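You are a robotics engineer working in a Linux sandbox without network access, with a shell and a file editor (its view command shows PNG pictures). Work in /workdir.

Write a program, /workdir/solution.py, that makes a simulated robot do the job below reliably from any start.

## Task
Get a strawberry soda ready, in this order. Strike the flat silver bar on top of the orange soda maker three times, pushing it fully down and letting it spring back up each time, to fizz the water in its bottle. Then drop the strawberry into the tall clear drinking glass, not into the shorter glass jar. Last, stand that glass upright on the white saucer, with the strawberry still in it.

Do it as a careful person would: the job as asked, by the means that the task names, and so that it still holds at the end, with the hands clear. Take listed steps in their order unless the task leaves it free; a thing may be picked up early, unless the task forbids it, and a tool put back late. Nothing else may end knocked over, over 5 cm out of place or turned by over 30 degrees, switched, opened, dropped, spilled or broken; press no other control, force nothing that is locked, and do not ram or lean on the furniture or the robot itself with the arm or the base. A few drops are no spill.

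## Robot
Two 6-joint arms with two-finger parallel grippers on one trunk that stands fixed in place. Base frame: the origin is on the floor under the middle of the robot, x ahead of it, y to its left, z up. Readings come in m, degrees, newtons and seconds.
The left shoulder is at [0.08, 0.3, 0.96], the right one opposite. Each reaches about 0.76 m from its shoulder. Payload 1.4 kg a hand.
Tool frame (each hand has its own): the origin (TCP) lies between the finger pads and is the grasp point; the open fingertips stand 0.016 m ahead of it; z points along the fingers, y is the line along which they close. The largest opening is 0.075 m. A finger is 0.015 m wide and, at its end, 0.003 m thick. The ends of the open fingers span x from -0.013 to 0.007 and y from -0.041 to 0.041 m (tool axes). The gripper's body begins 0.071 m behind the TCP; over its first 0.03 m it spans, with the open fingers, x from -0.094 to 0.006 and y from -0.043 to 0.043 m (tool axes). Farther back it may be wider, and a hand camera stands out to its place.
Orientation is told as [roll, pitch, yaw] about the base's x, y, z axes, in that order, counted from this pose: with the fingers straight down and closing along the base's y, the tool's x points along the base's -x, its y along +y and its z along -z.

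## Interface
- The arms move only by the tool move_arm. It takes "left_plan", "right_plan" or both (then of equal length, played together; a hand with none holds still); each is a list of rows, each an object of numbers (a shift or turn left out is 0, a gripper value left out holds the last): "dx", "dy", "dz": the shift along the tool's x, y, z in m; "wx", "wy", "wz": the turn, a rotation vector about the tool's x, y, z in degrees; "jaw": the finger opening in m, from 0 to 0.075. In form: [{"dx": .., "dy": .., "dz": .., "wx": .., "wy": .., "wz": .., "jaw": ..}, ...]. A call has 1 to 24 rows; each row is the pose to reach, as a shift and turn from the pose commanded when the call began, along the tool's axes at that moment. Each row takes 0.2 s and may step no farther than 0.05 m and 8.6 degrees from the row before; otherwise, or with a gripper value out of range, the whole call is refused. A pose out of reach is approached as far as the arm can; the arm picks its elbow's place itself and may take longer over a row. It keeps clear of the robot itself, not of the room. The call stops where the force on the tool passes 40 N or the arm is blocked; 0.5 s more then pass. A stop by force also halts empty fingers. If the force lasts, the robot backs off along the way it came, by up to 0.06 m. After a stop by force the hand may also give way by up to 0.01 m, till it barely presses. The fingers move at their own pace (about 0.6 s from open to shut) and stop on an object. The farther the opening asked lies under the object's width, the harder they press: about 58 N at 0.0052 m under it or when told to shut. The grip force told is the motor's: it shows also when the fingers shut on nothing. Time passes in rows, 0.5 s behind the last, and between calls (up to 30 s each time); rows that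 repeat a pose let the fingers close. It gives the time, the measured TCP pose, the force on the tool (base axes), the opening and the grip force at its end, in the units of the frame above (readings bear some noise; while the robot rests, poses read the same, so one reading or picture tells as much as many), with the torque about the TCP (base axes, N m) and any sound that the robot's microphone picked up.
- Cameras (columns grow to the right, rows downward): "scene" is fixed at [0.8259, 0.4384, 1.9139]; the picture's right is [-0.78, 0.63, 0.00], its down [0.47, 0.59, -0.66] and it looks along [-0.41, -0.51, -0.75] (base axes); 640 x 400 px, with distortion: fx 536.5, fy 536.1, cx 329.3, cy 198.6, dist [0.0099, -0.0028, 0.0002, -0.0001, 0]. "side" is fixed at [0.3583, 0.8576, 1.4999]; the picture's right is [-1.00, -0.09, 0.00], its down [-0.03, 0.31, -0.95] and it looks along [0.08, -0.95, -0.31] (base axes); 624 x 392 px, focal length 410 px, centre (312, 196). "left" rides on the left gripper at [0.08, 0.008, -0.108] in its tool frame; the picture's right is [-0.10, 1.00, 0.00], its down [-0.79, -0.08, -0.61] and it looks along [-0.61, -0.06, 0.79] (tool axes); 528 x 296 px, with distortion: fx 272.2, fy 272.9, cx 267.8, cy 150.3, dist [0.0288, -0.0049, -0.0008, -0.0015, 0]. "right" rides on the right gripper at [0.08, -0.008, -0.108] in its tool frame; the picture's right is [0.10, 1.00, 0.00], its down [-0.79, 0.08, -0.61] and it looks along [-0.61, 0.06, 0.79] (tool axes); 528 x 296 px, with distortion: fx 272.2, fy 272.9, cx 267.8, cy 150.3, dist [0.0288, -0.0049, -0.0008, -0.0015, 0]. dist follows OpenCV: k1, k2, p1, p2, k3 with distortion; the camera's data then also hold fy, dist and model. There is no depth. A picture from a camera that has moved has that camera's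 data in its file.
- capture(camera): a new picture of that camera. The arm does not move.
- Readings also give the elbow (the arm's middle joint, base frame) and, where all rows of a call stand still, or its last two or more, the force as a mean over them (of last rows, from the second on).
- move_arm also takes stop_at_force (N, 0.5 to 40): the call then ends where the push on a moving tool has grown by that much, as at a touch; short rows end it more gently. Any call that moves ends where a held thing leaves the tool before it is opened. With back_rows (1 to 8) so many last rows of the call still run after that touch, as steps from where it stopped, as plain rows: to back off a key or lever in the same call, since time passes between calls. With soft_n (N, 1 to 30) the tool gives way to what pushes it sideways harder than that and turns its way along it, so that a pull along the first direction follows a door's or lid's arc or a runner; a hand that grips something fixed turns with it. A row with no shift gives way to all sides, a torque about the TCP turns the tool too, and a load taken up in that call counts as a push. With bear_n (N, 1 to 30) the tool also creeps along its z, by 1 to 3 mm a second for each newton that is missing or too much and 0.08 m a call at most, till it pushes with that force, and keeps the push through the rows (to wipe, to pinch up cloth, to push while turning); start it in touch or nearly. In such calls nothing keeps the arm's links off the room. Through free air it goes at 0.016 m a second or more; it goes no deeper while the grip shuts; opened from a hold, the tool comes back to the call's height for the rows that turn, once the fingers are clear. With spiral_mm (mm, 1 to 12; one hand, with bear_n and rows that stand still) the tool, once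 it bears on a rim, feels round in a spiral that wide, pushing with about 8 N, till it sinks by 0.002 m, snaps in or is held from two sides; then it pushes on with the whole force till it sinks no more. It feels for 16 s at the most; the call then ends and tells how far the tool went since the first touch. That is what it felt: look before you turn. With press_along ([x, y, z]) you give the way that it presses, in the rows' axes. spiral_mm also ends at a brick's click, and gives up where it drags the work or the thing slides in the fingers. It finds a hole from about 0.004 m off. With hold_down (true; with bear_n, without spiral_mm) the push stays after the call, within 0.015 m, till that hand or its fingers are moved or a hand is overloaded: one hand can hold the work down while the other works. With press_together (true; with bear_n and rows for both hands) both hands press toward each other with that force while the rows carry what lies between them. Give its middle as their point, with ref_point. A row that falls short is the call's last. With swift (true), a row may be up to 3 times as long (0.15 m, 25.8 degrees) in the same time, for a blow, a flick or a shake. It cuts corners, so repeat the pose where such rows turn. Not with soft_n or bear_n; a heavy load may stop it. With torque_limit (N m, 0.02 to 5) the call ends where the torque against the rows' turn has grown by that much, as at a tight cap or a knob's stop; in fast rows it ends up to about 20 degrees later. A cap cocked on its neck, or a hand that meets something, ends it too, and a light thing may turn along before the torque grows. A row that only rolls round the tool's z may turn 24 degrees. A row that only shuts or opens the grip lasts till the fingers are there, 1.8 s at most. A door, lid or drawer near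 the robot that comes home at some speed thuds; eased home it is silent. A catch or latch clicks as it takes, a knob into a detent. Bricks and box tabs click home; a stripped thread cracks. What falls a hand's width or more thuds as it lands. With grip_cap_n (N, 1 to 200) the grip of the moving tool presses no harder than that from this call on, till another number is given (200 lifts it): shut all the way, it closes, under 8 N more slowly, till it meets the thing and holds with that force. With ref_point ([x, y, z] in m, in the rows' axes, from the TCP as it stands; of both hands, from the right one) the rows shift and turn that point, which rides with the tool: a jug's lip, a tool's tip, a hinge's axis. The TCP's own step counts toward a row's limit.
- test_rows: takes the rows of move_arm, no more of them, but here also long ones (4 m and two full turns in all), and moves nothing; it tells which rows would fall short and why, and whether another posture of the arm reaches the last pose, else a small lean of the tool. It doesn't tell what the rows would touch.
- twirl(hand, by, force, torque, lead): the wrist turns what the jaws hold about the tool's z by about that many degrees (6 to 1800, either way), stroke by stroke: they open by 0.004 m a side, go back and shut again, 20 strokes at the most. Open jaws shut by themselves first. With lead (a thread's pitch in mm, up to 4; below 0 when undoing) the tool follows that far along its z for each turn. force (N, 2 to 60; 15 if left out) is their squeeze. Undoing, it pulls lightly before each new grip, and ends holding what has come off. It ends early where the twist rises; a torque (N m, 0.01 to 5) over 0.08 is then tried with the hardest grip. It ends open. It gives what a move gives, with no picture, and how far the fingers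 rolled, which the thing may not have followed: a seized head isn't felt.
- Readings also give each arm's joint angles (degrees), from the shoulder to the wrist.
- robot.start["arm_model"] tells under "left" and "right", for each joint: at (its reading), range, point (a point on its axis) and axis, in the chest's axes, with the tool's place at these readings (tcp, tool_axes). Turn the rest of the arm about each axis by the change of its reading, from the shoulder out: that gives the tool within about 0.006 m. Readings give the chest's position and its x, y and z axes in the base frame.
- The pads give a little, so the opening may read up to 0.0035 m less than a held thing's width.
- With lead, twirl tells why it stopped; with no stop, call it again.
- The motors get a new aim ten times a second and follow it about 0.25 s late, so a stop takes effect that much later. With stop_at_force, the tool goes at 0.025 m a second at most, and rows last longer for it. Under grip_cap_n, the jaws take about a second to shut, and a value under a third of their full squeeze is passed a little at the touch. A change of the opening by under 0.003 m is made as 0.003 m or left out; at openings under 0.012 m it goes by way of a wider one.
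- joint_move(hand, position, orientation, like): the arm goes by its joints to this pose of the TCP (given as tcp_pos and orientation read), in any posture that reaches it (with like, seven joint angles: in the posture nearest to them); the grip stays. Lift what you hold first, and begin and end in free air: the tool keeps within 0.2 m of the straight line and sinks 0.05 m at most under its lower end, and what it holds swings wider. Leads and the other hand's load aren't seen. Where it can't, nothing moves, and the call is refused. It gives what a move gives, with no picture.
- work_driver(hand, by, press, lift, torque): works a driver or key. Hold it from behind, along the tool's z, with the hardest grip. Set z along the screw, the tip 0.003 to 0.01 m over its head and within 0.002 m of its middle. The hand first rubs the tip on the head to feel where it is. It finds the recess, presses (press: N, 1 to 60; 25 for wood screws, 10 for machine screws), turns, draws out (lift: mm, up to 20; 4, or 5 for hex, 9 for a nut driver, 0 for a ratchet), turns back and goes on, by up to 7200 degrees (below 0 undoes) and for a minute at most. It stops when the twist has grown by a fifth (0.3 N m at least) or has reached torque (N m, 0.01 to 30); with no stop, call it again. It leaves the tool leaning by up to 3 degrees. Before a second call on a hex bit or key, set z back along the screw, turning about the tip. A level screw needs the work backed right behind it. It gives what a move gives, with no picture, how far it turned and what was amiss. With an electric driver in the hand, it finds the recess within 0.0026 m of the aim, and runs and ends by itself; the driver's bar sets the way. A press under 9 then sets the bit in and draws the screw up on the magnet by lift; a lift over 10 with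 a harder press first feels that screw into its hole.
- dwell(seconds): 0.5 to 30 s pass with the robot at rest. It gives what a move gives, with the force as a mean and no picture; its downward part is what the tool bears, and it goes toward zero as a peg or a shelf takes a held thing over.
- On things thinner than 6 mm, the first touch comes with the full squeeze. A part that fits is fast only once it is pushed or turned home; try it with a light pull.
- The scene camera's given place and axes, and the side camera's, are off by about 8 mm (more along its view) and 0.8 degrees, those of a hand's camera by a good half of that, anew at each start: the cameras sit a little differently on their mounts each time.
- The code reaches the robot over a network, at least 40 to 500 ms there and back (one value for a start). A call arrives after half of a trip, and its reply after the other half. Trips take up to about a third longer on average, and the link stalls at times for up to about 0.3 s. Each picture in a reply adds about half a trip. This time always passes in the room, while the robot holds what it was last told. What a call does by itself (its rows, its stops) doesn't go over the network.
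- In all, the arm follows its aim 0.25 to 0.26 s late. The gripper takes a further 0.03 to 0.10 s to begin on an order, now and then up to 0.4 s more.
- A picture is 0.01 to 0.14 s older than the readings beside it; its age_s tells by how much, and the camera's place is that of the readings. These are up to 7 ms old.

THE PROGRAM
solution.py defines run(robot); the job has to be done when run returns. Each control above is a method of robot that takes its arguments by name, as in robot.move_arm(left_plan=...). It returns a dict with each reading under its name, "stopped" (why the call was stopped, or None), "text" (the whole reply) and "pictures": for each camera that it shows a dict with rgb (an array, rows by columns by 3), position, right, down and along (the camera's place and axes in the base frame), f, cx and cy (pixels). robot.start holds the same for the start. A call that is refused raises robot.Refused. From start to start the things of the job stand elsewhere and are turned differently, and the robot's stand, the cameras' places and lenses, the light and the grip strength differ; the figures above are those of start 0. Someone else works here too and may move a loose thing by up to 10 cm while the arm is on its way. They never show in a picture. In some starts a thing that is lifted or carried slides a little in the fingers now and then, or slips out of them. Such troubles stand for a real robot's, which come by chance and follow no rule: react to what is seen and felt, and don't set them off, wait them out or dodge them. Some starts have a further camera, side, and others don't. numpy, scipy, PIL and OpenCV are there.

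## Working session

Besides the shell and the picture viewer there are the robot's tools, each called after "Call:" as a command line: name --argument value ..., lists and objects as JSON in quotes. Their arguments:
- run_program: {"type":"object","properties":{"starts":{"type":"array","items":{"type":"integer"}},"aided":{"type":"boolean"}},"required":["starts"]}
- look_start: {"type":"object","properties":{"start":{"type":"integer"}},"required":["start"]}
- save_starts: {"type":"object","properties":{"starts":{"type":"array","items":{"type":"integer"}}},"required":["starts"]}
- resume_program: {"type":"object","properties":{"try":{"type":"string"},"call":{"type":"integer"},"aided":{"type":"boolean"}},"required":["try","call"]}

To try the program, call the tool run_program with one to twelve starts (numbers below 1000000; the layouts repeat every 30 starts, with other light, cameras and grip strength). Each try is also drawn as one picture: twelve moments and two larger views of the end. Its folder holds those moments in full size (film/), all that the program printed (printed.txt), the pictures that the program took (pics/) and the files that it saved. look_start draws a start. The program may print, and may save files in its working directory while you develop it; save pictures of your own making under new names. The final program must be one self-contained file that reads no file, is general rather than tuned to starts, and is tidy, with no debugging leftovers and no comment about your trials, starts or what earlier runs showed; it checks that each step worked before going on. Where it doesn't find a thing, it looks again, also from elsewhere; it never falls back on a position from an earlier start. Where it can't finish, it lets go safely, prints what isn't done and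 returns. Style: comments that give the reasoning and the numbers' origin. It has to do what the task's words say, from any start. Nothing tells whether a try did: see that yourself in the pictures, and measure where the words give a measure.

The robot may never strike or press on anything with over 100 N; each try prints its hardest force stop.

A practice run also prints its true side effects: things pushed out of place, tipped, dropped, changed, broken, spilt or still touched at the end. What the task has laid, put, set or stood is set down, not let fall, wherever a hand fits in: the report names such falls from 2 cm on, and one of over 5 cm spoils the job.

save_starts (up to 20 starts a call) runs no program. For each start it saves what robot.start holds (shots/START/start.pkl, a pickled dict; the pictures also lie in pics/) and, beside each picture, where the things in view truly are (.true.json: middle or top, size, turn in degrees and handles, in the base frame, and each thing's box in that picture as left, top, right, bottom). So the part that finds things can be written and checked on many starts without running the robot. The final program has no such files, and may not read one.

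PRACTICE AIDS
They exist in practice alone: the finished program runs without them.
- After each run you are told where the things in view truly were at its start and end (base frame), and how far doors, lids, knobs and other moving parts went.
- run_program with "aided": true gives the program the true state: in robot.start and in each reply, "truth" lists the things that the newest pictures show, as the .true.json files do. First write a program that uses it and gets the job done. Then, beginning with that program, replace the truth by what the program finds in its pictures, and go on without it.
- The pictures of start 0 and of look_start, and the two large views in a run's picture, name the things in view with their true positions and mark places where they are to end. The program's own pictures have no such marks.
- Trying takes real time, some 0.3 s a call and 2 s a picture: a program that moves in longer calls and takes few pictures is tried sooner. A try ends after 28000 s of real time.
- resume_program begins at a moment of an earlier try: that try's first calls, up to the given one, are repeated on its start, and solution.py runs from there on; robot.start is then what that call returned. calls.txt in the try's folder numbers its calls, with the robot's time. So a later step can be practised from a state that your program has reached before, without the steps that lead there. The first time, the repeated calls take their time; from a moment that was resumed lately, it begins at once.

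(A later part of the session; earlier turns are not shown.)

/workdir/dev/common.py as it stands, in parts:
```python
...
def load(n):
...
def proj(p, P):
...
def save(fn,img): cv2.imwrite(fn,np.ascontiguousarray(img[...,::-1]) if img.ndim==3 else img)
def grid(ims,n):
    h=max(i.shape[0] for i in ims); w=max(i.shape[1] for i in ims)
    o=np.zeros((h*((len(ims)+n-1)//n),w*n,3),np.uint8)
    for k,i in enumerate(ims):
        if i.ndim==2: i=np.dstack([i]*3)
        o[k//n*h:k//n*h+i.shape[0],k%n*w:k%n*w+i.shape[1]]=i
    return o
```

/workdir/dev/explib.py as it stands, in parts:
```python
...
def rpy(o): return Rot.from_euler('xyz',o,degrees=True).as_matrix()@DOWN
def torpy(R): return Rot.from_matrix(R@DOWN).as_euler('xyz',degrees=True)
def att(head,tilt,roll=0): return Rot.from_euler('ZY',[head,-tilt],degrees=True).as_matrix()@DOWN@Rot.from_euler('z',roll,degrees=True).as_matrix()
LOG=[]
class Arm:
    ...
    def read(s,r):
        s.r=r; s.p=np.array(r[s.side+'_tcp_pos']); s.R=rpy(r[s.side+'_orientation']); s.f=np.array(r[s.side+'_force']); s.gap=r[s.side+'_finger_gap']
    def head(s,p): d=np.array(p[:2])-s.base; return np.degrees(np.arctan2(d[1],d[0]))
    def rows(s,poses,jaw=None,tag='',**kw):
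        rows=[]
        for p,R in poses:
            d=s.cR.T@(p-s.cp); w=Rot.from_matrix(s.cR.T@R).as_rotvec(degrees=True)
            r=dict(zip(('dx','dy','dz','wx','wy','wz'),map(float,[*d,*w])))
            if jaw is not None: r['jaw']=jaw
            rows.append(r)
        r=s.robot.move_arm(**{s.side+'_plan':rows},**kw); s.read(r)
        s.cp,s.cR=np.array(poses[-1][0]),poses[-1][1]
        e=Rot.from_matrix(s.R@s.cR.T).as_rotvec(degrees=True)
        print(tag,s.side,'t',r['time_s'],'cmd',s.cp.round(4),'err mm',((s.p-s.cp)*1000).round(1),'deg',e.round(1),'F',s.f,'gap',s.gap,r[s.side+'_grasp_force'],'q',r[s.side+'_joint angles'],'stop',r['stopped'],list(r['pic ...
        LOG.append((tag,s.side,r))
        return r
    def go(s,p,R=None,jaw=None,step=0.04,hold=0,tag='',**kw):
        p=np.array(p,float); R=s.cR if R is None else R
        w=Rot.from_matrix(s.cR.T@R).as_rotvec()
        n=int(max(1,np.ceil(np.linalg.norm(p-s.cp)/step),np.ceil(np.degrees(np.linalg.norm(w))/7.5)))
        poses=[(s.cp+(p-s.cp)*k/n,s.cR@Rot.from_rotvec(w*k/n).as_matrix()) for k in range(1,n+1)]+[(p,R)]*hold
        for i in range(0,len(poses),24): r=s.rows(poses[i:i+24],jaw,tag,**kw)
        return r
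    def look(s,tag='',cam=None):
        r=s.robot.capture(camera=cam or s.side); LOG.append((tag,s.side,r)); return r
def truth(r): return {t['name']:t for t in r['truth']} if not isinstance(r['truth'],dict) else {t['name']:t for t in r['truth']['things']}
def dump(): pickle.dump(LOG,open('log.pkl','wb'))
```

View /workdir/runs/003_start0/film.png

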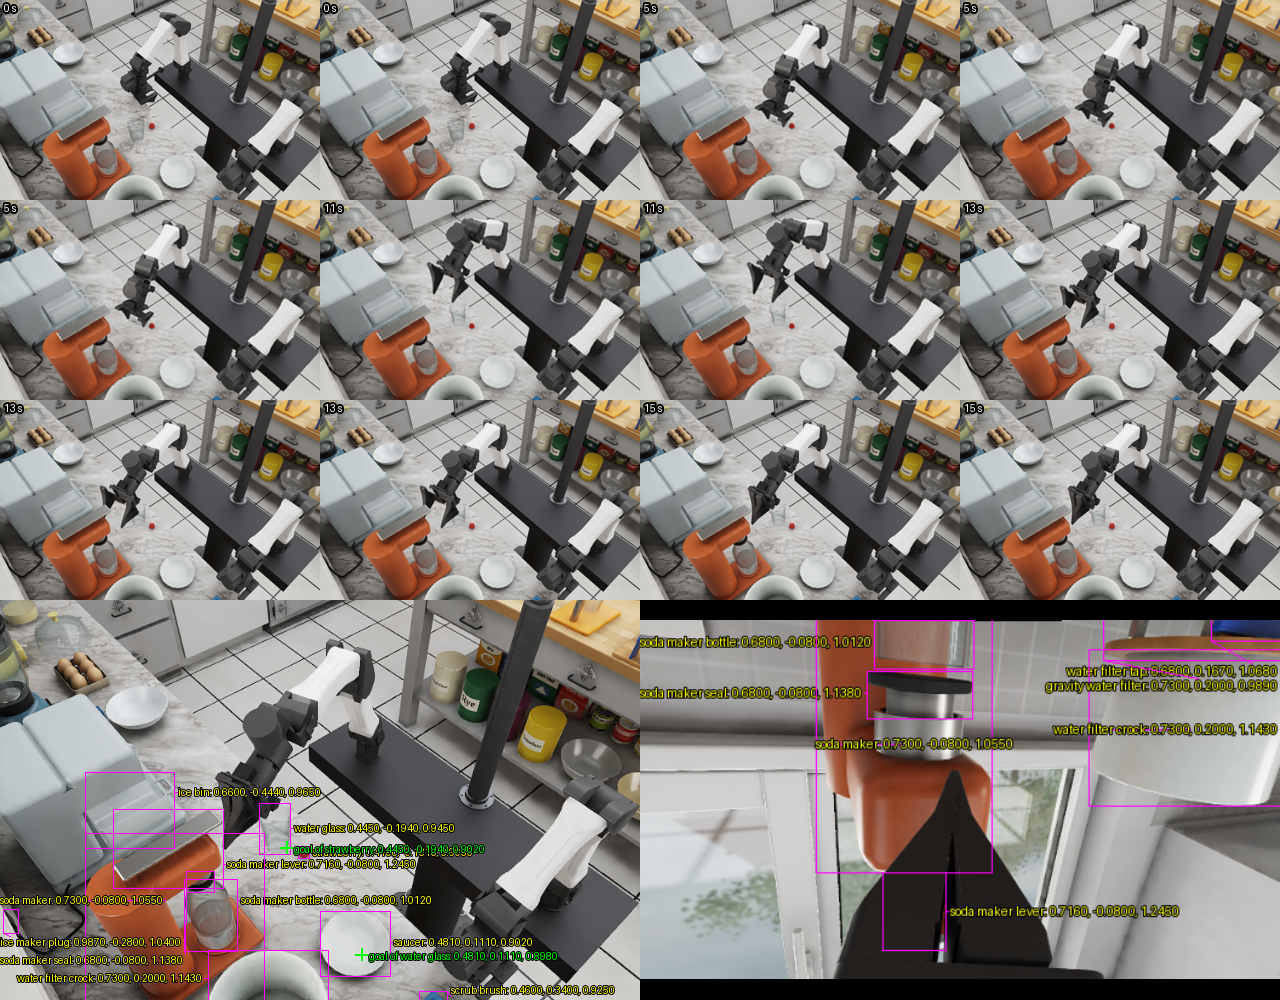

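```bash
cd /workdir/dev && cat >> explib.py <<'EOF'
def ik(side,p,R):
    sg=1 if side=='left' else -1
    B=np.array([0.06,0.3*sg,0.96]); W=np.array(p)-0.0438*R[:,0]-0.1664*R[:,2]-B
    yaw=np.arctan2(W[1],W[0]); e=np.array([np.cos(yaw),np.sin(yaw),0]); n=np.array([-e[1],e[0],0]); z=R[:,2]
    a=np.arctan2(z@e,z[2])%(2*np.pi)
    l=np.sin(a)*e+[0,0,np.cos(a)]; P=W-0.074*l; r=P@e-0.02; h=P[2]; d=np.hypot(r,h)
    c=(d*d-0.264**2-0.2522**2)/(2*0.264*0.2522)
    if abs(c)>1: return None,d
    el=np.arccos(c); q1=np.arctan2(r,h)-np.arctan2(0.2522*np.sin(el),0.264+0.2522*c); q3=el+np.radians(13.76)
    q5=np.arcsin(z@n); y0=n*np.cos(q5)-l*np.sin(q5); q6=np.arctan2(np.cross(y0,R[:,1])@z,y0@R[:,1])
    return np.degrees([yaw,q1,q3,a-q1-q3,q5,q6]),d
def U(hd): return np.array([np.cos(np.radians(hd)),np.sin(np.radians(hd)),0])
EOF
python3 -c "
from explib import *
L=pickle.load(open('../runs/003_start0/log.pkl','rb'))
for tag,s,r in L:
    if 'right_tcp_pos' in r: print(ik('right',r['right_tcp_pos'],rpy(r['right_orientation']))[0].round(1), r['right_joint angles'])
print([ (t['name'],t['centre']) for t in L[2][2]['truth']])
for tag,s,r in L: print(tag, [t['centre'] for t in r.get('truth',[]) if t['name']=='water glass'])
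for side,h in [('right',(0.64,-0.08)),('left',(0.64,0.02)),('left',(0.69,0.17)),('left',(0.69,0.22)),('right',(0.59,-0.03)),('left',(0.64,0.22))]:
    b=np.array([0.06,0.3 if side=='left' else -0.3]); d=np.array(h)-b; hd=np.degrees(np.arctan2(d[1],d[0]))
    for tilt in (80,85,90,95,100,110):
        q,dd=ik(side,[*h,1.252+0.04],att(hd,tilt)); print(side,h,round(hd),tilt,None if q is None else q.round(0),round(dd,3))
"
```

```text
[ 0.4  4.3 88.  87.6  0.6 -0.2] [0.4, 4.3, 0.0, 88.0, 87.6, 89.4, -0.2]
[16.8  5.6 76.5 87.7  1.1 -7.6] [16.8, 5.7, 0.0, 76.4, 87.7, 88.9, -7.7]
[20.8 23.5 67.6 69.2  0.2 -0.4] [20.8, 23.5, 0.0, 67.6, 69.2, 89.8, -0.4]
[20.8 22.2 75.9 50.3 -0.5 -0.6] [20.8, 22.1, 0.0, 75.9, 50.2, 90.4, -0.6]
[ 20.9  -3.1 117.6  19.3   0.   -0.4] [20.9, -3.0, 0.0, 117.5, 19.4, 89.9, -0.4]
[ 20.9  -9.4 137.3 -16.4  -0.5  -1.5] [20.9, -9.4, 0.0, 137.3, -16.4, 90.4, -1.5]
[ 21.6  -4.  102.1  36.1  -0.5  -0.3] [21.6, -3.9, 0.0, 102.0, 36.2, 90.6, -0.2]
[21.1 28.3 20.5 81.6 -0.2 -0.2] [21.1, 28.6, 0.0, 20.0, 81.8, 90.2, -0.2]
[21.  26.9 32.5 57.4 -0.1 -0.1] [21.1, 27.1, 0.0, 32.3, 57.5, 90.1, -0.1]
[21.1 24.8 61.2 19.3 -0.1  0. ] [21.1, 24.8, 0.0, 61.2, 19.3, 90.1, 0.0]
[21.1 24.9 61.8 19.  -0.1 -0. ] [21.1, 25.0, 0.0, 61.7, 19.1, 90.1, 0.0]
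[('soda maker lever', [0.716, -0.08, 1.245]), ('strawberry', [0.419, -0.131, 0.905]), ('water glass', [0.503, -0.128, 0.945]), ('saucer', [0.481, 0.111, 0.902]), ('scrub brush', [0.46, 0.34, 0.925]), ('yogurt jar', [0.53, 0.48, 0.933]), ('utensil drawer', [0.55, 0.15, 0.748]), ('soda maker seal', [0.68, -0.08, 1.138]), ('soda maker bottle', [0.68, -0.08, 1.012]), ('ice bin', [0.66, -0.444, 0.965]), ('filtered water jug', [0.715, 0.2, 0.964]), ('gravity water filter', [0.73, 0.2, 0.989]), ('spoon drawer', [0.551, -0.435, 0.748])]
up [[0.503, -0.128, 0.945]]
survey [[0.503, -0.128, 0.945]]
cap [[0.503, -0.128, 0.945]]
glass20 [[0.456, -0.167, 0.945]]
glass30 [[0.457, -0.18, 0.952]]
glass45 [[0.431, -0.192, 0.945]]
glass60 [[0.447, -0.193, 0.945]]
up [[0.445, -0.194, 0.945]]
lever far [[0.445, -0.194, 0.945]]
lever near [[0.445, -0.194, 0.945]]
lever over [[0.445, -0.194, 0.945]]
scene [[0.445, -0.194, 0.945]]
side [[0.445, -0.194, 0.945]]
lever over [[0.445, -0.194, 0.945]]
right (0.64, -0.08) 21 80 None 0.558
right (0.64, -0.08) 21 85 None 0.539
right (0.64, -0.08) 21 90 None 0.52
right (0.64, -0.08) 21 95 [21. 33. 39. 13. -0.  0.] 0.503
right (0.64, -0.08) 21 100 [21. 28. 52. -0. -0. -0.] 0.488
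right (0.64, -0.08) 21 110 [ 21.  25.  67. -22.  -0.  -0.] 0.462
left (0.64, 0.02) -26 80 None 0.574
left (0.64, 0.02) -26 85 None 0.555
left (0.64, 0.02) -26 90 None 0.537
left (0.64, 0.02) -26 95 None 0.52
left (0.64, 0.02) -26 100 [-26.  37.  37.   5.   0.   0.] 0.505
left (0.64, 0.02) -26 110 [-26.  32.  56. -18.   0.   0.] 0.481
left (0.69, 0.17) -12 80 None 0.574
left (0.69, 0.17) -12 85 None 0.555
left (0.69, 0.17) -12 90 None 0.536
left (0.69, 0.17) -12 95 None 0.52
left (0.69, 0.17) -12 100 [-12.  37.  38.   5.  -0.  -0.] 0.505
left (0.69, 0.17) -12 110 [-12.  32.  57. -18.  -0.  -0.] 0.48
left (0.69, 0.22) -7 80 None 0.568
left (0.69, 0.22) -7 85 None 0.549
left (0.69, 0.22) -7 90 None 0.531
left (0.69, 0.22) -7 95 [-7. 41. 25. 19.  0.  0.] 0.514
left (0.69, 0.22) -7 100 [-7. 33. 44.  3. -0. -0.] 0.499
left (0.69, 0.22) -7 110 [ -7.  29.  60. -20.   0.  -0.] 0.474
right (0.59, -0.03) 27 80 None 0.542
right (0.59, -0.03) 27 85 None 0.522
right (0.59, -0.03) 27 90 [27. 29. 40. 21. -0.  0.] 0.503
right (0.59, -0.03) 27 95 [27. 24. 53.  8. -0. -0.] 0.485
right (0.59, -0.03) 27 100 [27. 21. 63. -4. -0. -0.] 0.469
right (0.59, -0.03) 27 110 [ 27.  19.  76. -24.  -0.   0.] 0.443
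left (0.64, 0.22) -8 80 None 0.536
left (0.64, 0.22) -8 85 [-8. 38. 18. 39. -0. -0.] 0.516
left (0.64, 0.22) -8 90 [-8. 26. 45. 19.  0. -0.] 0.497
left (0.64, 0.22) -8 95 [-8. 21. 57.  7.  0.  0.] 0.479
left (0.64, 0.22) -8 100 [-8. 18. 66. -5.  0.  0.] 0.463
left (0.64, 0.22) -8 110 [ -8.  17.  79. -25.   0.  -0.] 0.436
```

```bash
cd /workdir/dev && python3 - <<'EOF'
s=open('explib.py').read()
s=s.replace("        rows=[]\n        for p,R in poses:\n","        rows=[]\n        for p,R in poses:\n            q,dd=ik(s.side,p,R)\n            assert q is not None and dd<0.512 and abs(q[3])<86 and q[2]<172, (tag,p,torpy(R),q,dd)\n")
s=s.replace("        LOG.append((tag,s.side,r))\n        return r\n    def go","        ex=[l for l in r['text'].split('\\n') if not l.startswith(('left_','right_','chest','time_s')) and 'joints allow' not in l]\n        if ex: print('    !!',ex)\n        LOG.append((tag,s.side,r))\n        return r\n    def go")
open('explib.py','w').write(s)
EOF
cat > e2.py <<'EOF'
def run(robot):
    T=truth(robot.start)
    g=np.array(T['water glass']['centre']); b=np.array(T['strawberry']['centre']); sc=np.array(T['saucer']['centre']); h=np.array(T['soda maker lever']['handles'][0])
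    try:
        side='left' if h[1]>0 else 'right'; A=Arm(robot,side); y=A.base[1]
        A.go([0.31,y,1.0],att(0,5),tag='up')
        hd=A.head(h); u=U(hd); B=np.array([*A.base,0])
        A.go(B+0.30*u+[0,0,1.12],att(hd,25),tag='s1'); A.look('s1')
        A.go(B+0.36*u+[0,0,1.22],att(hd,55),tag='s2'); A.look('s2')
        A.go(h-0.18*u+[0,0,0.06],att(hd,75),tag='s3'); A.look('s3')
        A.go(h-0.08*u+[0,0,0.04],att(hd,90),tag='s4'); A.look('s4')
        A.go(h+0.005*u+[0,0,0.035],att(hd,100),tag='over'); A.look('over')
        A.go(h+0.005*u+[0,0,0.035],att(hd,100),tag='over',jaw=0.015,hold=3); A.look('over2'); A.look('over2','side')
        for k in range(1,13):
            r=A.go(h+0.005*u+[0,0,0.035-0.015*k],tag='press')
            print('      lever',truth(r)['soda maker lever']['now'],A.p,r[side+'_wrist_torque'])
            if k in(3,6,12): A.look('press'); A.look('press','side')
        r=A.go(h+0.005*u+[0,0,0.035],tag='up'); print('      lever',truth(r)['soda maker lever']['now'],A.p)
        A.go(h-0.18*u+[0,0,0.06],att(hd,75),tag='s3')
    finally: dump()
EOF
cat explib.py e2.py > ../solution.py
```

```text
(no output)
```

Call:
run_program --starts '[0]' --aided true

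```text
start 0: the program ran to its end; ended at 25 s after 34 calls; force stops 0; side effects: none; picture: runs/004_start0/film.png
truly, at the start (base frame, m): soda maker lever middle [0.716, -0.08, 1.245], turned to -0.0 degrees (shut 0.0, open 8.0); strawberry middle [0.419, -0.131, 0.905], turned -74.0 degrees; water glass middle [0.503, -0.128, 0.945], turned 41.0 degrees; saucer middle [0.481, 0.111, 0.902], turned -14.0 degrees; scrub brush middle [0.46, 0.34, 0.925], turned 90.0 degrees; spoon drawer middle [0.551, -0.435, 0.748], slid to 0.0 (shut 0.0, open 0.359); utensil drawer middle [0.55, 0.15, 0.748], slid to 0.0 (shut 0.0, open 0.359); ice bin middle [0.66, -0.444, 0.965], turned -90.0 degrees; filtered water jug middle [0.715, 0.2, 0.964], turned -90.0 degrees; gravity water filter middle [0.73, 0.2, 0.989], turned -90.0 degrees; soda maker bottle middle [0.68, -0.08, 1.012], turned -90.0 degrees
truly, at the end (base frame, m): soda maker lever middle [0.716, -0.08, 1.245], turned to -0.0 degrees (shut 0.0, open 8.0); strawberry middle [0.419, -0.131, 0.905], turned -74.0 degrees; water glass middle [0.503, -0.128, 0.945], turned 41.0 degrees; saucer middle [0.481, 0.111, 0.902], turned -14.0 degrees; scrub brush middle [0.46, 0.34, 0.925], turned 90.0 degrees; utensil drawer middle [0.55, 0.15, 0.748], slid to 0.0 (shut 0.0, open 0.359); soda maker seal middle [0.68, -0.08, 1.138], slid to -0.0 (shut 0.0, open 0.008); filtered water jug middle [0.715, 0.2, 0.964], turned -90.0 degrees; gravity water filter middle [0.73, 0.2, 0.989], turned -90.0 degrees
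truly, parts that move: soda maker lever turns from 0 (shut) to 8 (open) degrees: -0 at the start, -0 to 7.3 on the way, -0 at the end; spoon drawer slides from 0 (shut) to 359 (open) mm: 0 at the start, 0 to 0 on the way, 0 at the end; utensil drawer slides from 0 (shut) to 359 (open) mm: 0 at the start, 0 to 0 on the way, 0 at the end; ice maker button slides from 0 (shut) to 4 (open) mm: -0 at the start, -0 to -0 on the way, -0 at the end; soda maker seal slides from 0 (shut) to 8 (open) mm: -0 at the start, -0 to 6.8 on the way, -0 at the end; yogurt maker button slides from 0 (shut) to 4 (open) mm: -0 at the start, -0 to -0 on the way, -0 at the end; water filter tap turns from 0 (shut) to 90 (open) degrees: -0 at the start, -0 to -0 on the way, -0 at the end
] err mm [-6.6 -1.9 48.4] deg [ 2.8 -7.5  0.1] F [4.  1.6 5.5] gap 0.0152 0.1 q [20.8, 23.3, 0.0, 78.1, -29.4, 90.0, 0.0] stop None []
      lever 7.3 [ 0.6381 -0.0801  1.2454] [-0.05, 0.16, 0.01]
press right t 16.8 cmd [ 0.6447 -0.0782  1.182 ] err mm [-9.7 -3.6 62.4] deg [ 3.5 -9.5  0. ] F [4.3 1.4 7.4] gap 0.0152 0.3 q [20.8, 22.8, 0.0, 81.1, -34.0, 89.9, 0.0] stop None []
      lever 7.3 [ 0.635  -0.0818  1.2444] [-0.06, 0.13, 0.02]
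press right t 17.6 cmd [ 0.6447 -0.0782  1.167 ] err mm [-11.3  -3.7  76.7] deg [  4.3 -11.4   0. ] F [4.1 0.7 8.1] gap 0.0152 0.1 q [20.8, 22.8, 0.0, 83.2, -38.2, 90.0, -0.1] stop None []
      lever 7.3 [ 0.6334 -0.0819  1.2437] [-0.09, 0.15, 0.01]
press right t 18.4 cmd [ 0.6447 -0.0782  1.152 ] err mm [-13.5  -5.   90.4] deg [  5.  -13.6   0. ] F [2.8 0.3 9.5] gap 0.0152 0.1 q [20.8, 22.8, 0.0, 85.5, -42.8, 89.9, -0.1] stop None []
      lever 7.3 [ 0.6312 -0.0832  1.2424] [-0.11, 0.12, 0.02]
press right t 19.6 cmd [ 0.6447 -0.0782  1.137 ] err mm [-21.9  -9.  124.2] deg [  7.1 -19.1   0. ] F [-0.4  0.3  0.3] gap 0.015 0.1 q [20.7, 22.6, 0.0, 87.2, -50.2, 89.9, -0.1] stop stopped in row 1 (right hand): the arm was blocked (hand on something outside); the commanded pose is now the measured one []
    !! ['stops so far: 1', 'stopped in row 1 (right hand): the arm was blocked (hand on something outside); the commanded pose is now the measured one']
      lever 0.5 [ 0.6228 -0.0872  1.2612] [0.02, 0.01, -0.11]
press right t 20.4 cmd [ 0.6447 -0.0782  1.122 ] err mm [-21.9  -9.7 135.1] deg [  7.  -19.1   0. ] F [1.2 0.4 3.9] gap 0.0152 0.0 q [20.6, 22.6, 0.0, 88.0, -51.1, 89.8, -0.1] stop None []
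    !! ['stops so far: 1']
      lever 1.8 [ 0.6228 -0.0879  1.2571] [-0.08, 0.14, 0.0]
press right t 21.2 cmd [ 0.6447 -0.0782  1.107 ] err mm [-22.4  -7.7 150. ] deg [  7.8 -21.1   0.1] F [-2.1 -1.   4.4] gap 0.0152 0.1 q [20.8, 23.6, 0.0, 88.5, -54.6, 89.9, -0.1] stop None []
    !! ['stops so far: 1']
      lever 1.5 [ 0.6223 -0.0859  1.257 ] [-0.05, 0.13, 0.01]
up right t 23.1 cmd [ 0.6447 -0.0782  1.287 ] err mm [-54.8 -18.2  98.8] deg [  5.8 -15.3   0.1] F [-3.2 -1.8 -3.9] gap 0.0152 0.0 q [21.1, 18.8, 0.0, 59.4, -14.6, 90.1, -0.1] stop None []
    !! ['stops so far: 1']
      lever -0.0 [ 0.5899 -0.0964  1.3858]
s3 right t 24.7 cmd [ 0.4717 -0.1438  1.312 ] err mm [-50.1 -21.8  42.7] deg [  5.5 -15.1   0.1] F [ 0.3  1.4 -1.5] gap 0.0152 0.0 q [20.2, -12.2, 0.0, 71.8, 29.4, 89.4, -0.3] stop None []
    !! ['stops so far: 1']
```

```bash
cd /workdir/dev && head -24 ../runs/004_start0/printed.txt | cut -c1-230; cat > showlog.py <<'EOF'
import sys,pickle
from common import *
L=pickle.load(open(sys.argv[1]+'/log.pkl','rb'))
ims=[]
for tag,side,r in L:
    for c,p in r['pictures'].items():
        im=p['rgb']
        if c in('left','right'): im=im[::-1,::-1]
        elif len(sys.argv)>2:
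            t={x['name']:x for x in r['truth']}
            uv=proj(p,np.array(t[sys.argv[2]]['centre'])+[-0.06,0,0])[0]
            M=np.array([[3,0,264-3*uv[0]],[0,3,148-3*uv[1]]]); im=cv2.warpAffine(im,M,(528,296),flags=cv2.INTER_CUBIC)
        else: im=cv2.resize(im,(474,296),interpolation=cv2.INTER_AREA)
        im=np.ascontiguousarray(im); cv2.putText(im,tag+' '+c,(5,15),0,0.5,(255,0,0),1); ims.append(im)
save('z.png',grid(ims,3))
EOF
python3 showlog.py ../runs/004_start0 "soda maker lever"
```

```text
up right t 1.2 cmd [ 0.31 -0.3   1.  ] err mm [-1.2  1.1 -5.2] deg [0.4 0.6 0.1] F [-0.2  0.8 -3.4] gap 0.075 0.0 q [0.0, 0.5, 0.0, 100.1, 75.0, 89.6, -0.1] stop None []
s1 right t 2.8 cmd [ 0.3405 -0.1936  1.12  ] err mm [-1.4 -0.2 -0.1] deg [ 0.3  0.1 -0. ] F [-3.6 -2.4 -6.3] gap 0.075 0.1 q [20.7, 0.5, 0.0, 71.6, 82.9, 89.7, 0.1] stop None []
s2 right t 4.3 cmd [ 0.3966 -0.1723  1.22  ] err mm [ 0.4 -1.4 -7.7] deg [-0.4  1.4 -0.2] F [-2.2 -0.4 -4.1] gap 0.075 0.0 q [20.5, -3.6, 0.0, 65.9, 64.1, 89.9, 0.0] stop None []
s3 right t 5.8 cmd [ 0.4717 -0.1438  1.312 ] err mm [-5.  -2.9 -0.3] deg [-0.   0.2 -0.1] F [-5.9 -1.6 -8.6] gap 0.075 0.1 q [20.6, 7.5, 0.0, 45.5, 52.2, 89.9, 0.0] stop None []
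s4 right t 7.1 cmd [ 0.5652 -0.1084  1.292 ] err mm [-7.9 -3.9  4.9] deg [ 0.2 -0.6  0. ] F [-0.2  0.2  3.8] gap 0.075 0.0 q [20.6, 10.6, 0.0, 65.0, 13.8, 89.7, 0.0] stop None []
over right t 8.6 cmd [ 0.6447 -0.0782  1.287 ] err mm [-2.8 -3.1  3. ] deg [-0.1  0.1 -0.1] F [0.4 0.7 1.5] gap 0.075 0.0 q [20.5, 28.5, 0.0, 52.0, -0.3, 89.8, 0.0] stop None []
over right t 10.5 cmd [ 0.6447 -0.0782  1.287 ] err mm [-2.2 -3.1  3.9] deg [ 0.1 -0.3 -0.1] F [-1.1  0.3  1. ] gap 0.0152 0.1 q [20.5, 28.5, 0.0, 52.2, -1.0, 89.8, 0.0] stop None []
press right t 11.5 cmd [ 0.6447 -0.0782  1.272 ] err mm [ 4.3 -0.6 -7.3] deg [-0.1  0.4 -0.1] F [7.  3.3 5.1] gap 0.0152 0.1 q [20.5, 28.0, 0.0, 58.4, -6.0, 89.8, 0.0] stop None []
      lever 0.4 [ 0.649  -0.0788  1.2647] [-0.08, 0.12, -0.02]
press right t 12.3 cmd [ 0.6447 -0.0782  1.257 ] err mm [ 0.  -1.   6.5] deg [ 0.5 -1.4 -0.1] F [9.1 3.4 6.1] gap 0.0152 0.0 q [20.6, 26.1, 0.0, 63.6, -11.2, 89.9, 0.0] stop None []
      lever 0.9 [ 0.6447 -0.0792  1.2635] [-0.08, 0.06, -0.02]
press right t 13.1 cmd [ 0.6447 -0.0782  1.242 ] err mm [-2.2 -0.7 16.6] deg [ 1.1 -2.8  0. ] F [5.7 3.  5.1] gap 0.0152 0.1 q [20.8, 25.0, 0.0, 67.8, -15.9, 89.9, 0.0] stop None []
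      lever 2.6 [ 0.6425 -0.0789  1.2586] [-0.05, 0.11, 0.02]
press right t 14.2 cmd [ 0.6447 -0.0782  1.227 ] err mm [-3.5 -0.8 26.4] deg [ 1.7 -4.3  0.1] F [6.5 2.2 5.5] gap 0.0152 0.1 q [20.8, 24.2, 0.0, 71.7, -20.4, 89.9, 0.0] stop None []
    !! ['heard: click']
      lever 4.5 [ 0.6412 -0.079   1.2534] [-0.08, 0.12, 0.05]
press right t 14.9 cmd [ 0.6447 -0.0782  1.212 ] err mm [-4.8 -1.5 35.8] deg [ 2.2 -5.7  0. ] F [5.3 2.5 6.2] gap 0.0152 0.0 q [20.8, 23.6, 0.0, 75.3, -25.0, 90.0, 0.0] stop None []
      lever 6.3 [ 0.6399 -0.0797  1.2478] [-0.08, 0.16, 0.01]
press right t 15.7 cmd [ 0.6447 -0.0782  1.197 ] err mm [-6.6 -1.9 48.4] deg [ 2.8 -7.5  0.1] F [4.  1.6 5.5] gap 0.0152 0.1 q [20.8, 23.3, 0.0, 78.1, -29.4, 90.0, 0.0] stop None []
      lever 7.3 [ 0.6381 -0.0801  1.2454] [-0.05, 0.16, 0.01]
press right t 16.8 cmd [ 0.6447 -0.0782  1.182 ] err mm [-9.7 -3.6 62.4] deg [ 3.5 -9.5  0. ] F [4.3 1.4 7.4] gap 0.0152 0.3 q [20.8, 22.8, 0.0, 81.1, -34.0, 89.9, 0.0] stop None []
      lever 7.3 [ 0.635  -0.0818  1.2444] [-0.06, 0.13, 0.02]
press right t 17.6 cmd [ 0.6447 -0.0782  1.167 ] err mm [-11.3  -3.7  76.7] deg [  4.3 -11.4   0. ] F [4.1 0.7 8.1] gap 0.0152 0.1 q [20.8, 22.8, 0.0, 83.2, -38.2, 90.0, -0.1] stop None []
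      lever 7.3 [ 0.6334 -0.0819  1.2437] [-0.09, 0.15, 0.01]
```

View /workdir/dev/z.png

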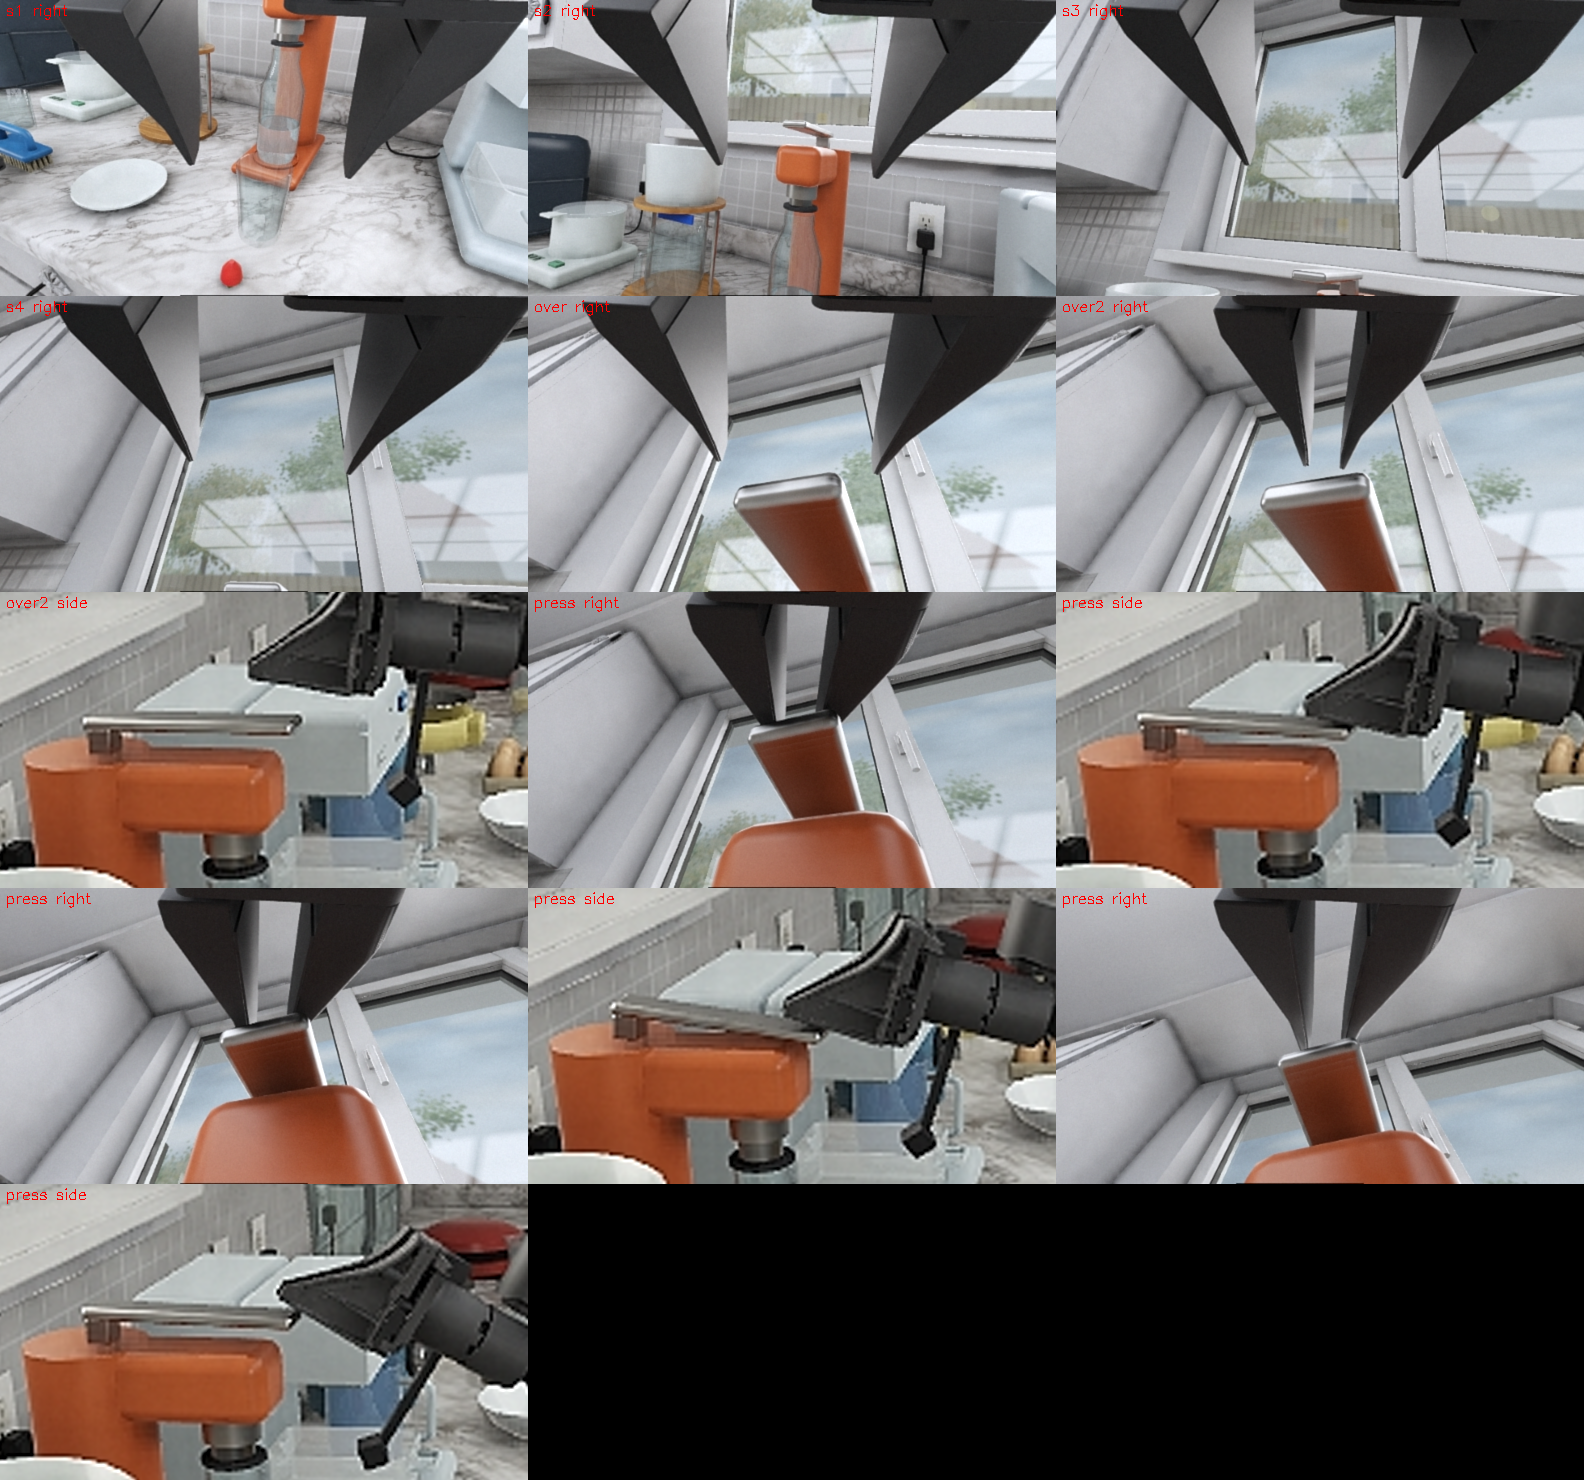

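```bash
cd /workdir/dev && python3 -c "
from explib import *
L=pickle.load(open('../runs/004_start0/log.pkl','rb'))
seen=set()
for tag,s,r in L:
    for t in r.get('truth',[]):
        if t['name'].startswith('soda') and t['name'] not in seen: seen.add(t['name']); print(t)
h=np.array([0.64,-0.08,1.252]); hd=np.degrees(np.arctan2(0.22,0.58)); k=0
for tag,s,r in L:
    if tag=='press' and 'right_tcp_pos' in r and k<9:
        k+=1; q,_=ik('right',h+0.005*U(hd)+[0,0,0.035-0.015*k],att(hd,100)); m=np.array(r['right_joint angles'])[[1,3,4]]
        print(k,(q[1:4]-m).round(1),r['right_force'][2])
"
cat >> explib.py <<'EOF'
def settle(A,p,R=None,tol=0.0012,n=5,tag='settle'):
    for k in range(n):
        e=np.array(p)-A.p
        if np.abs(e).max()<tol: break
        A.go(A.cp+e*0.9,tag=tag)
EOF
cat > e3.py <<'EOF'
def run(robot):
    T=truth(robot.start)
    g=np.array(T['water glass']['centre']); b=np.array(T['strawberry']['centre']); sc=np.array(T['saucer']['centre']); h=np.array(T['soda maker lever']['handles'][0])
    def pt(r,*n): print('      ',[(k,truth(r)[k]['centre'],truth(r)[k].get('tilt'),truth(r)[k].get('now')) for k in n if k in truth(r)])
    try:
        side='left' if h[1]>0 else 'right'; A=Arm(robot,side); y=A.base[1]
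        A.go([0.31,y,1.0],att(0,5),tag='up')
        hd=A.head(h); u=U(hd); B=np.array([*A.base,0])
        A.go(B+0.30*u+[0,0,1.12],att(hd,25),tag='s1'); A.look('s1')
        A.go(B+0.36*u+[0,0,1.22],att(hd,55),tag='s2'); A.look('s2')
        A.go(h-0.10*u+[0,0,-0.01],att(hd,70),tag='s3'); A.look('s3')
        A.go(h-0.08*u+[0,0,0.035],att(hd,90),tag='s4',jaw=0.004)
        top=h+0.005*u+[0,0,0.035]
        A.go(top,att(hd,100),tag='over'); A.look('over')
        for k in range(3):
            dn=top-[0,0,0.11]; Rd=att(hd,[100,92,88][k])
            if k==0: r=A.go(dn,Rd,hold=1,tag='strike')
            else: r=A.rows([(dn,Rd)]*2,swift=True,tag='strike')
            pt(r,'soda maker lever'); print(A.p); A.look('down')
            r=A.go(top,att(hd,100),tag='release'); pt(r,'soda maker lever')
        A.go(h-0.08*u+[0,0,0.035],att(hd,90),tag='s4')
        A.go(B+0.36*u+[0,0,1.22],att(hd,55),tag='s2',jaw=0.06)
        hd=A.head(b); u=U(hd); R=att(hd,15)
        A.go(b-0.02*u+[0,0,0.17],att(hd,20),tag='b1'); A.look('b1')
        A.go(b-0.08*R[:,2]+[0,0,0.005],R,tag='b2'); A.look('b2')
        A.go(b-0.04*R[:,2]+[0,0,0.005],R,tag='b3'); settle(A,b-0.04*R[:,2]+[0,0,0.005]); A.look('b3')
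        A.go(A.cp+0.04*R[:,2],tag='b4',step=0.015); settle(A,b+[0,0,0.005]); A.look('b4')
        r=A.go(A.cp,jaw=0,grip_cap_n=4,hold=0,tag='close'); pt(r,'strawberry'); A.look('closed')
        r=A.go(A.cp+[0,0,0.16],att(hd,25),tag='lift'); pt(r,'strawberry');A.look('lift')
        hd=A.head(g); u=U(hd); R=att(hd,30)
        r=A.go(g-0.06*u+[0,0,0.13],R,tag='g1'); pt(r,'strawberry'); A.look('g1')
        r=A.go(g+[0,0,0.09],R,tag='g2'); settle(A,g+[0,0,0.09]); pt(A.r,'strawberry'); A.look('g2'); A.look('g2','side')
        r=A.go(A.cp,jaw=0.045,tag='drop'); pt(r,'strawberry','water glass'); A.look('dropped')
        A.go(g-0.08*u+[0,0,0.10],att(hd,45),jaw=0.075,tag='h1'); A.look('h1')
        R=att(hd,55)
        A.go(g-0.11*u+[0,0,0.04],R,tag='h2'); A.look('h2')
        A.go(g-0.07*u+[0,0,0.0],R,tag='h3'); settle(A,g-0.07*u); A.look('h3')
        A.go(A.cp+0.035*u,tag='h4',step=0.015); settle(A,g-0.035*u); A.look('h4')
        A.go(A.cp+0.035*u,tag='h5',step=0.015); settle(A,g); A.look('h5'); pt(A.r,'water glass')
        r=A.go(A.cp,jaw=0,grip_cap_n=25,tag='grip'); pt(r,'water glass'); A.look('grip'); A.look('grip','side')
        r=A.go(A.cp+[0,0,0.06],step=0.015,tag='lift'); pt(r,'water glass','strawberry'); A.look('lift')
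        hd=A.head(sc); u=U(hd); R=att(hd,55)
        r=A.go([*(sc-0.08*u)[:2],A.cp[2]],R,step=0.025,tag='carry'); pt(r,'water glass','strawberry'); A.look('carry')
        r=A.go([*sc[:2],A.cp[2]],R,step=0.025,tag='carry'); pt(r,'water glass','strawberry'); A.look('carry2')
        for k in range(7):
            r=A.go(A.cp-[0,0,0.01],tag='lower'); pt(r,'water glass'); print(A.p)
        A.look('set');A.look('set','side')
        r=A.go(A.cp,jaw=0.075,tag='open'); pt(r,'water glass','strawberry')
        r=A.go(A.cp-0.08*u+[0,0,0.03],step=0.02,tag='back'); pt(r,'water glass','strawberry'); A.look('back')
    finally: dump()
EOF
cat explib.py e3.py > ../solution.py
```

```text
{'name': 'soda maker lever', 'centre': [0.716, -0.08, 1.245], 'handles': [[0.64, -0.08, 1.252]], 'moves': 'turns', 'axis': [0.0, -1.0, 0.0], 'pivot': [0.78, -0.08, 1.235], 'now': -0.0, 'shut_open': [0.0, 8.0]}
{'name': 'soda maker bottle', 'centre': [0.68, -0.08, 1.012], 'size': [0.08, 0.08, 0.205], 'yaw': -90.0, 'tilt': 0, 'foot_top_z': [0.91, 1.115]}
{'name': 'soda maker seal', 'centre': [0.68, -0.08, 1.138], 'moves': 'slides', 'axis': [0.0, 0.0, -1.0], 'now': -0.0, 'shut_open': [0.0, 0.008]}
{'name': 'soda maker', 'centre': [0.73, -0.08, 1.055], 'size': [0.13, 0.24, 0.33], 'yaw': -90.0, 'tilt': 0, 'foot_top_z': [0.89, 1.22]}
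1 [-0.6 -0.3  0.5] 5.1
2 [ 0.1 -0.1  1.5] 6.1
3 [0.3 0.5 2.3] 5.1
4 [0.5 0.8 3.1] 5.5
5 [0.8 1.1 4.2] 6.2
6 [1.  1.8 5.1] 5.5
7 [1.7 2.  6.4] 7.4
8 [2.  2.9 7.3] 8.1
9 [2.5 3.3 8.7] 9.5
```

Call:
run_program --starts '[16]' --aided true

```text
start 16: the program crashed; ended at 22 s after 21 calls; force stops 0; side effects: none; picture: runs/005_start16/film.png
truly, at the start (base frame, m): soda maker lever middle [0.716, -0.08, 1.245], turned to -0.0 degrees (shut 0.0, open 8.0); strawberry middle [0.506, -0.059, 0.905], turned 144.0 degrees; water glass middle [0.44, -0.204, 0.945], turned 105.0 degrees; saucer middle [0.434, 0.082, 0.902], turned 167.0 degrees; scrub brush middle [0.46, 0.34, 0.925], turned 90.0 degrees; yogurt jar middle [0.53, 0.48, 0.933], turned -90.0 degrees; spoon drawer middle [0.551, -0.435, 0.748], slid to 0.0 (shut 0.0, open 0.359); utensil drawer middle [0.55, 0.15, 0.748], slid to 0.0 (shut 0.0, open 0.359); yogurt maker button middle [0.638, 0.43, 0.934], slid to -0.0 (shut 0.0, open 0.004); yogurt starter cup middle [0.5, 0.64, 0.92], turned 90.0 degrees; ice bin middle [0.66, -0.444, 0.965], turned -90.0 degrees; filtered water jug middle [0.715, 0.2, 0.964], turned -90.0 degrees; gravity water filter middle [0.73, 0.2, 0.989], turned -90.0 degrees; soda maker bottle middle [0.68, -0.08, 1.012], turned -90.0 degrees; yogurt maker middle [0.715, 0.48, 0.955], turned -90.0 degrees
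truly, at the end (base frame, m): soda maker lever middle [0.716, -0.08, 1.245], turned to -0.0 degrees (shut 0.0, open 8.0); strawberry middle [0.506, -0.059, 0.905], turned 144.0 degrees; water glass middle [0.44, -0.204, 0.945], turned 105.0 degrees; saucer middle [0.434, 0.082, 0.902], turned 167.0 degrees; scrub brush middle [0.46, 0.34, 0.925], turned 90.0 degrees; yogurt jar middle [0.53, 0.48, 0.933], turned -90.0 degrees; soda maker seal middle [0.68, -0.08, 1.138], slid to -0.0 (shut 0.0, open 0.008); utensil drawer middle [0.55, 0.15, 0.748], slid to 0.0 (shut 0.0, open 0.359); yogurt maker button middle [0.638, 0.43, 0.934], slid to -0.0 (shut 0.0, open 0.004); soda maker bottle middle [0.68, -0.08, 1.012], turned -90.0 degrees; yogurt starter cup middle [0.5, 0.64, 0.92], turned 90.0 degrees; soda maker middle [0.73, -0.08, 1.055], turned -90.0 degrees; filtered water jug middle [0.715, 0.2, 0.964], turned -90.0 degrees; water filter tap middle [0.68, 0.167, 1.068], turned to -0.0 degrees (shut 0.0, open 90.0); gravity water filter middle [0.73, 0.2, 0.989], turned -90.0 degrees; yogurt maker middle [0.715, 0.48, 0.955], turned -90.0 degrees
truly, parts that move: soda maker lever turns from 0 (shut) to 8 (open) degrees: -0 at the start, -0 to 7.3 on the way, -0 at the end; spoon drawer slides from 0 (shut) to 359 (open) mm: 0 at the start, 0 to 0 on the way, 0 at the end; utensil drawer slides from 0 (shut) to 359 (open) mm: 0 at the start, 0 to 0 on the way, 0 at the end; yogurt maker button slides from 0 (shut) to 4 (open) mm: -0 at the start, -0 to -0 on the way, -0 at the end; ice maker button slides from 0 (shut) to 4 (open) mm: -0 at the start, -0 to -0 on the way, -0 at the end; soda maker seal slides from 0 (shut) to 8 (open) mm: -0 at the start,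 -0 to 6.8 on the way, -0 at the end; water filter tap turns from 0 (shut) to 90 (open) degrees: -0 at the start, -0 to -0 on the way, -0 at the end
e, -0.0)]
strike right t 14.4 cmd [ 0.6447 -0.0782  1.177 ] err mm [-8.9 -1.5 51.6] deg [ 3.1 -8.4  0.3] F [5.7 1.9 6.8] gap 0.0037 0.1 q [20.9, 22.5, 0.0, 76.3, -19.8, 89.9, 0.0] stop None []
    !! ['heard: click']
       [('soda maker lever', [0.715, -0.08, 1.236], None, 7.3)]
[ 0.6358 -0.0797  1.2286]
release right t 16.1 cmd [ 0.6447 -0.0782  1.287 ] err mm [-1.4  0.2 -3.8] deg [-0.1  0.2  0.3] F [-5.5 -2.4 -3. ] gap 0.0037 0.1 q [20.8, 28.4, 0.0, 53.6, -1.7, 89.8, 0.1] stop None []
       [('soda maker lever', [0.716, -0.08, 1.245], None, -0.0)]
strike right t 17.2 cmd [ 0.6447 -0.0782  1.177 ] err mm [-3.7 -0.7 51.7] deg [ 2.9 -8.5  0.4] F [4.1 2.7 6.9] gap 0.0037 0.0 q [20.7, 24.4, 0.0, 69.6, -10.9, 89.6, -0.3] stop None []
    !! ['heard: click']
       [('soda maker lever', [0.715, -0.08, 1.236], None, 7.3)]
[ 0.641  -0.0789  1.2287]
release right t 18.8 cmd [ 0.6447 -0.0782  1.287 ] err mm [-1.6  1.7 -1.4] deg [-0.2  0.2  0.3] F [5.3 1.6 2. ] gap 0.0037 0.1 q [20.9, 28.8, 0.0, 52.5, -1.1, 89.8, -0.1] stop None []
       [('soda maker lever', [0.716, -0.08, 1.245], None, -0.0)]
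s4 right t 20.1 cmd [ 0.5652 -0.1084  1.287 ] err mm [ 2.  -0.1  1.8] deg [ 0.2 -0.9  0.2] F [4.4 1.6 4.4] gap 0.0037 0.0 q [20.6, 11.9, 0.0, 65.7, 11.4, 89.6, -0.1] stop None []
s2 right t 21.9 cmd [ 0.3966 -0.1723  1.22  ] err mm [ 4.8  0.9 -5.4] deg [-0.2  0.2  0.1] F [ 0.1 -1.9 -4.1] gap 0.0602 0.1 q [20.6, -3.5, 0.0, 66.1, 62.7, 89.9, -0.2] stop None []
Traceback (most recent call last):
  File "solution.py", line 82, in run
    A.go(b-0.02*u+[0,0,0.17],att(hd,20),tag='b1'); A.look('b1')
    ~~~~^^^^^^^^^^^^^^^^^^^^^^^^^^^^^^^^^^^^^^^^^
  File "solution.py", line 36, in go
    for i in range(0,len(poses),24): r=s.rows(poses[i:i+24],jaw,tag,**kw)
                                       ~~~~~~^^^^^^^^^^^^^^^^^^^^^^^^^^^^
  File "solution.py", line 18, in rows
    assert q is not None and dd<0.512 and abs(q[3])<86 and q[2]<172, (tag,p,torpy(R),q,dd)
           ^^^^^^^^^^^^^^^^^^^^^^^^^^^^^^^^^^^^^^^^^^^^^^^^^^^^^^^^
AssertionError: ('b1', array([ 0.45780272, -0.1031134 ,  1.12333333]), array([ -0.61148302, -31.66123199,  26.18611819]), array([26.60939757, 36.49890507, 22.13705274, 89.70735413, -0.83364706,
        0.36031845]), np.float64(0.514822014889372))
```

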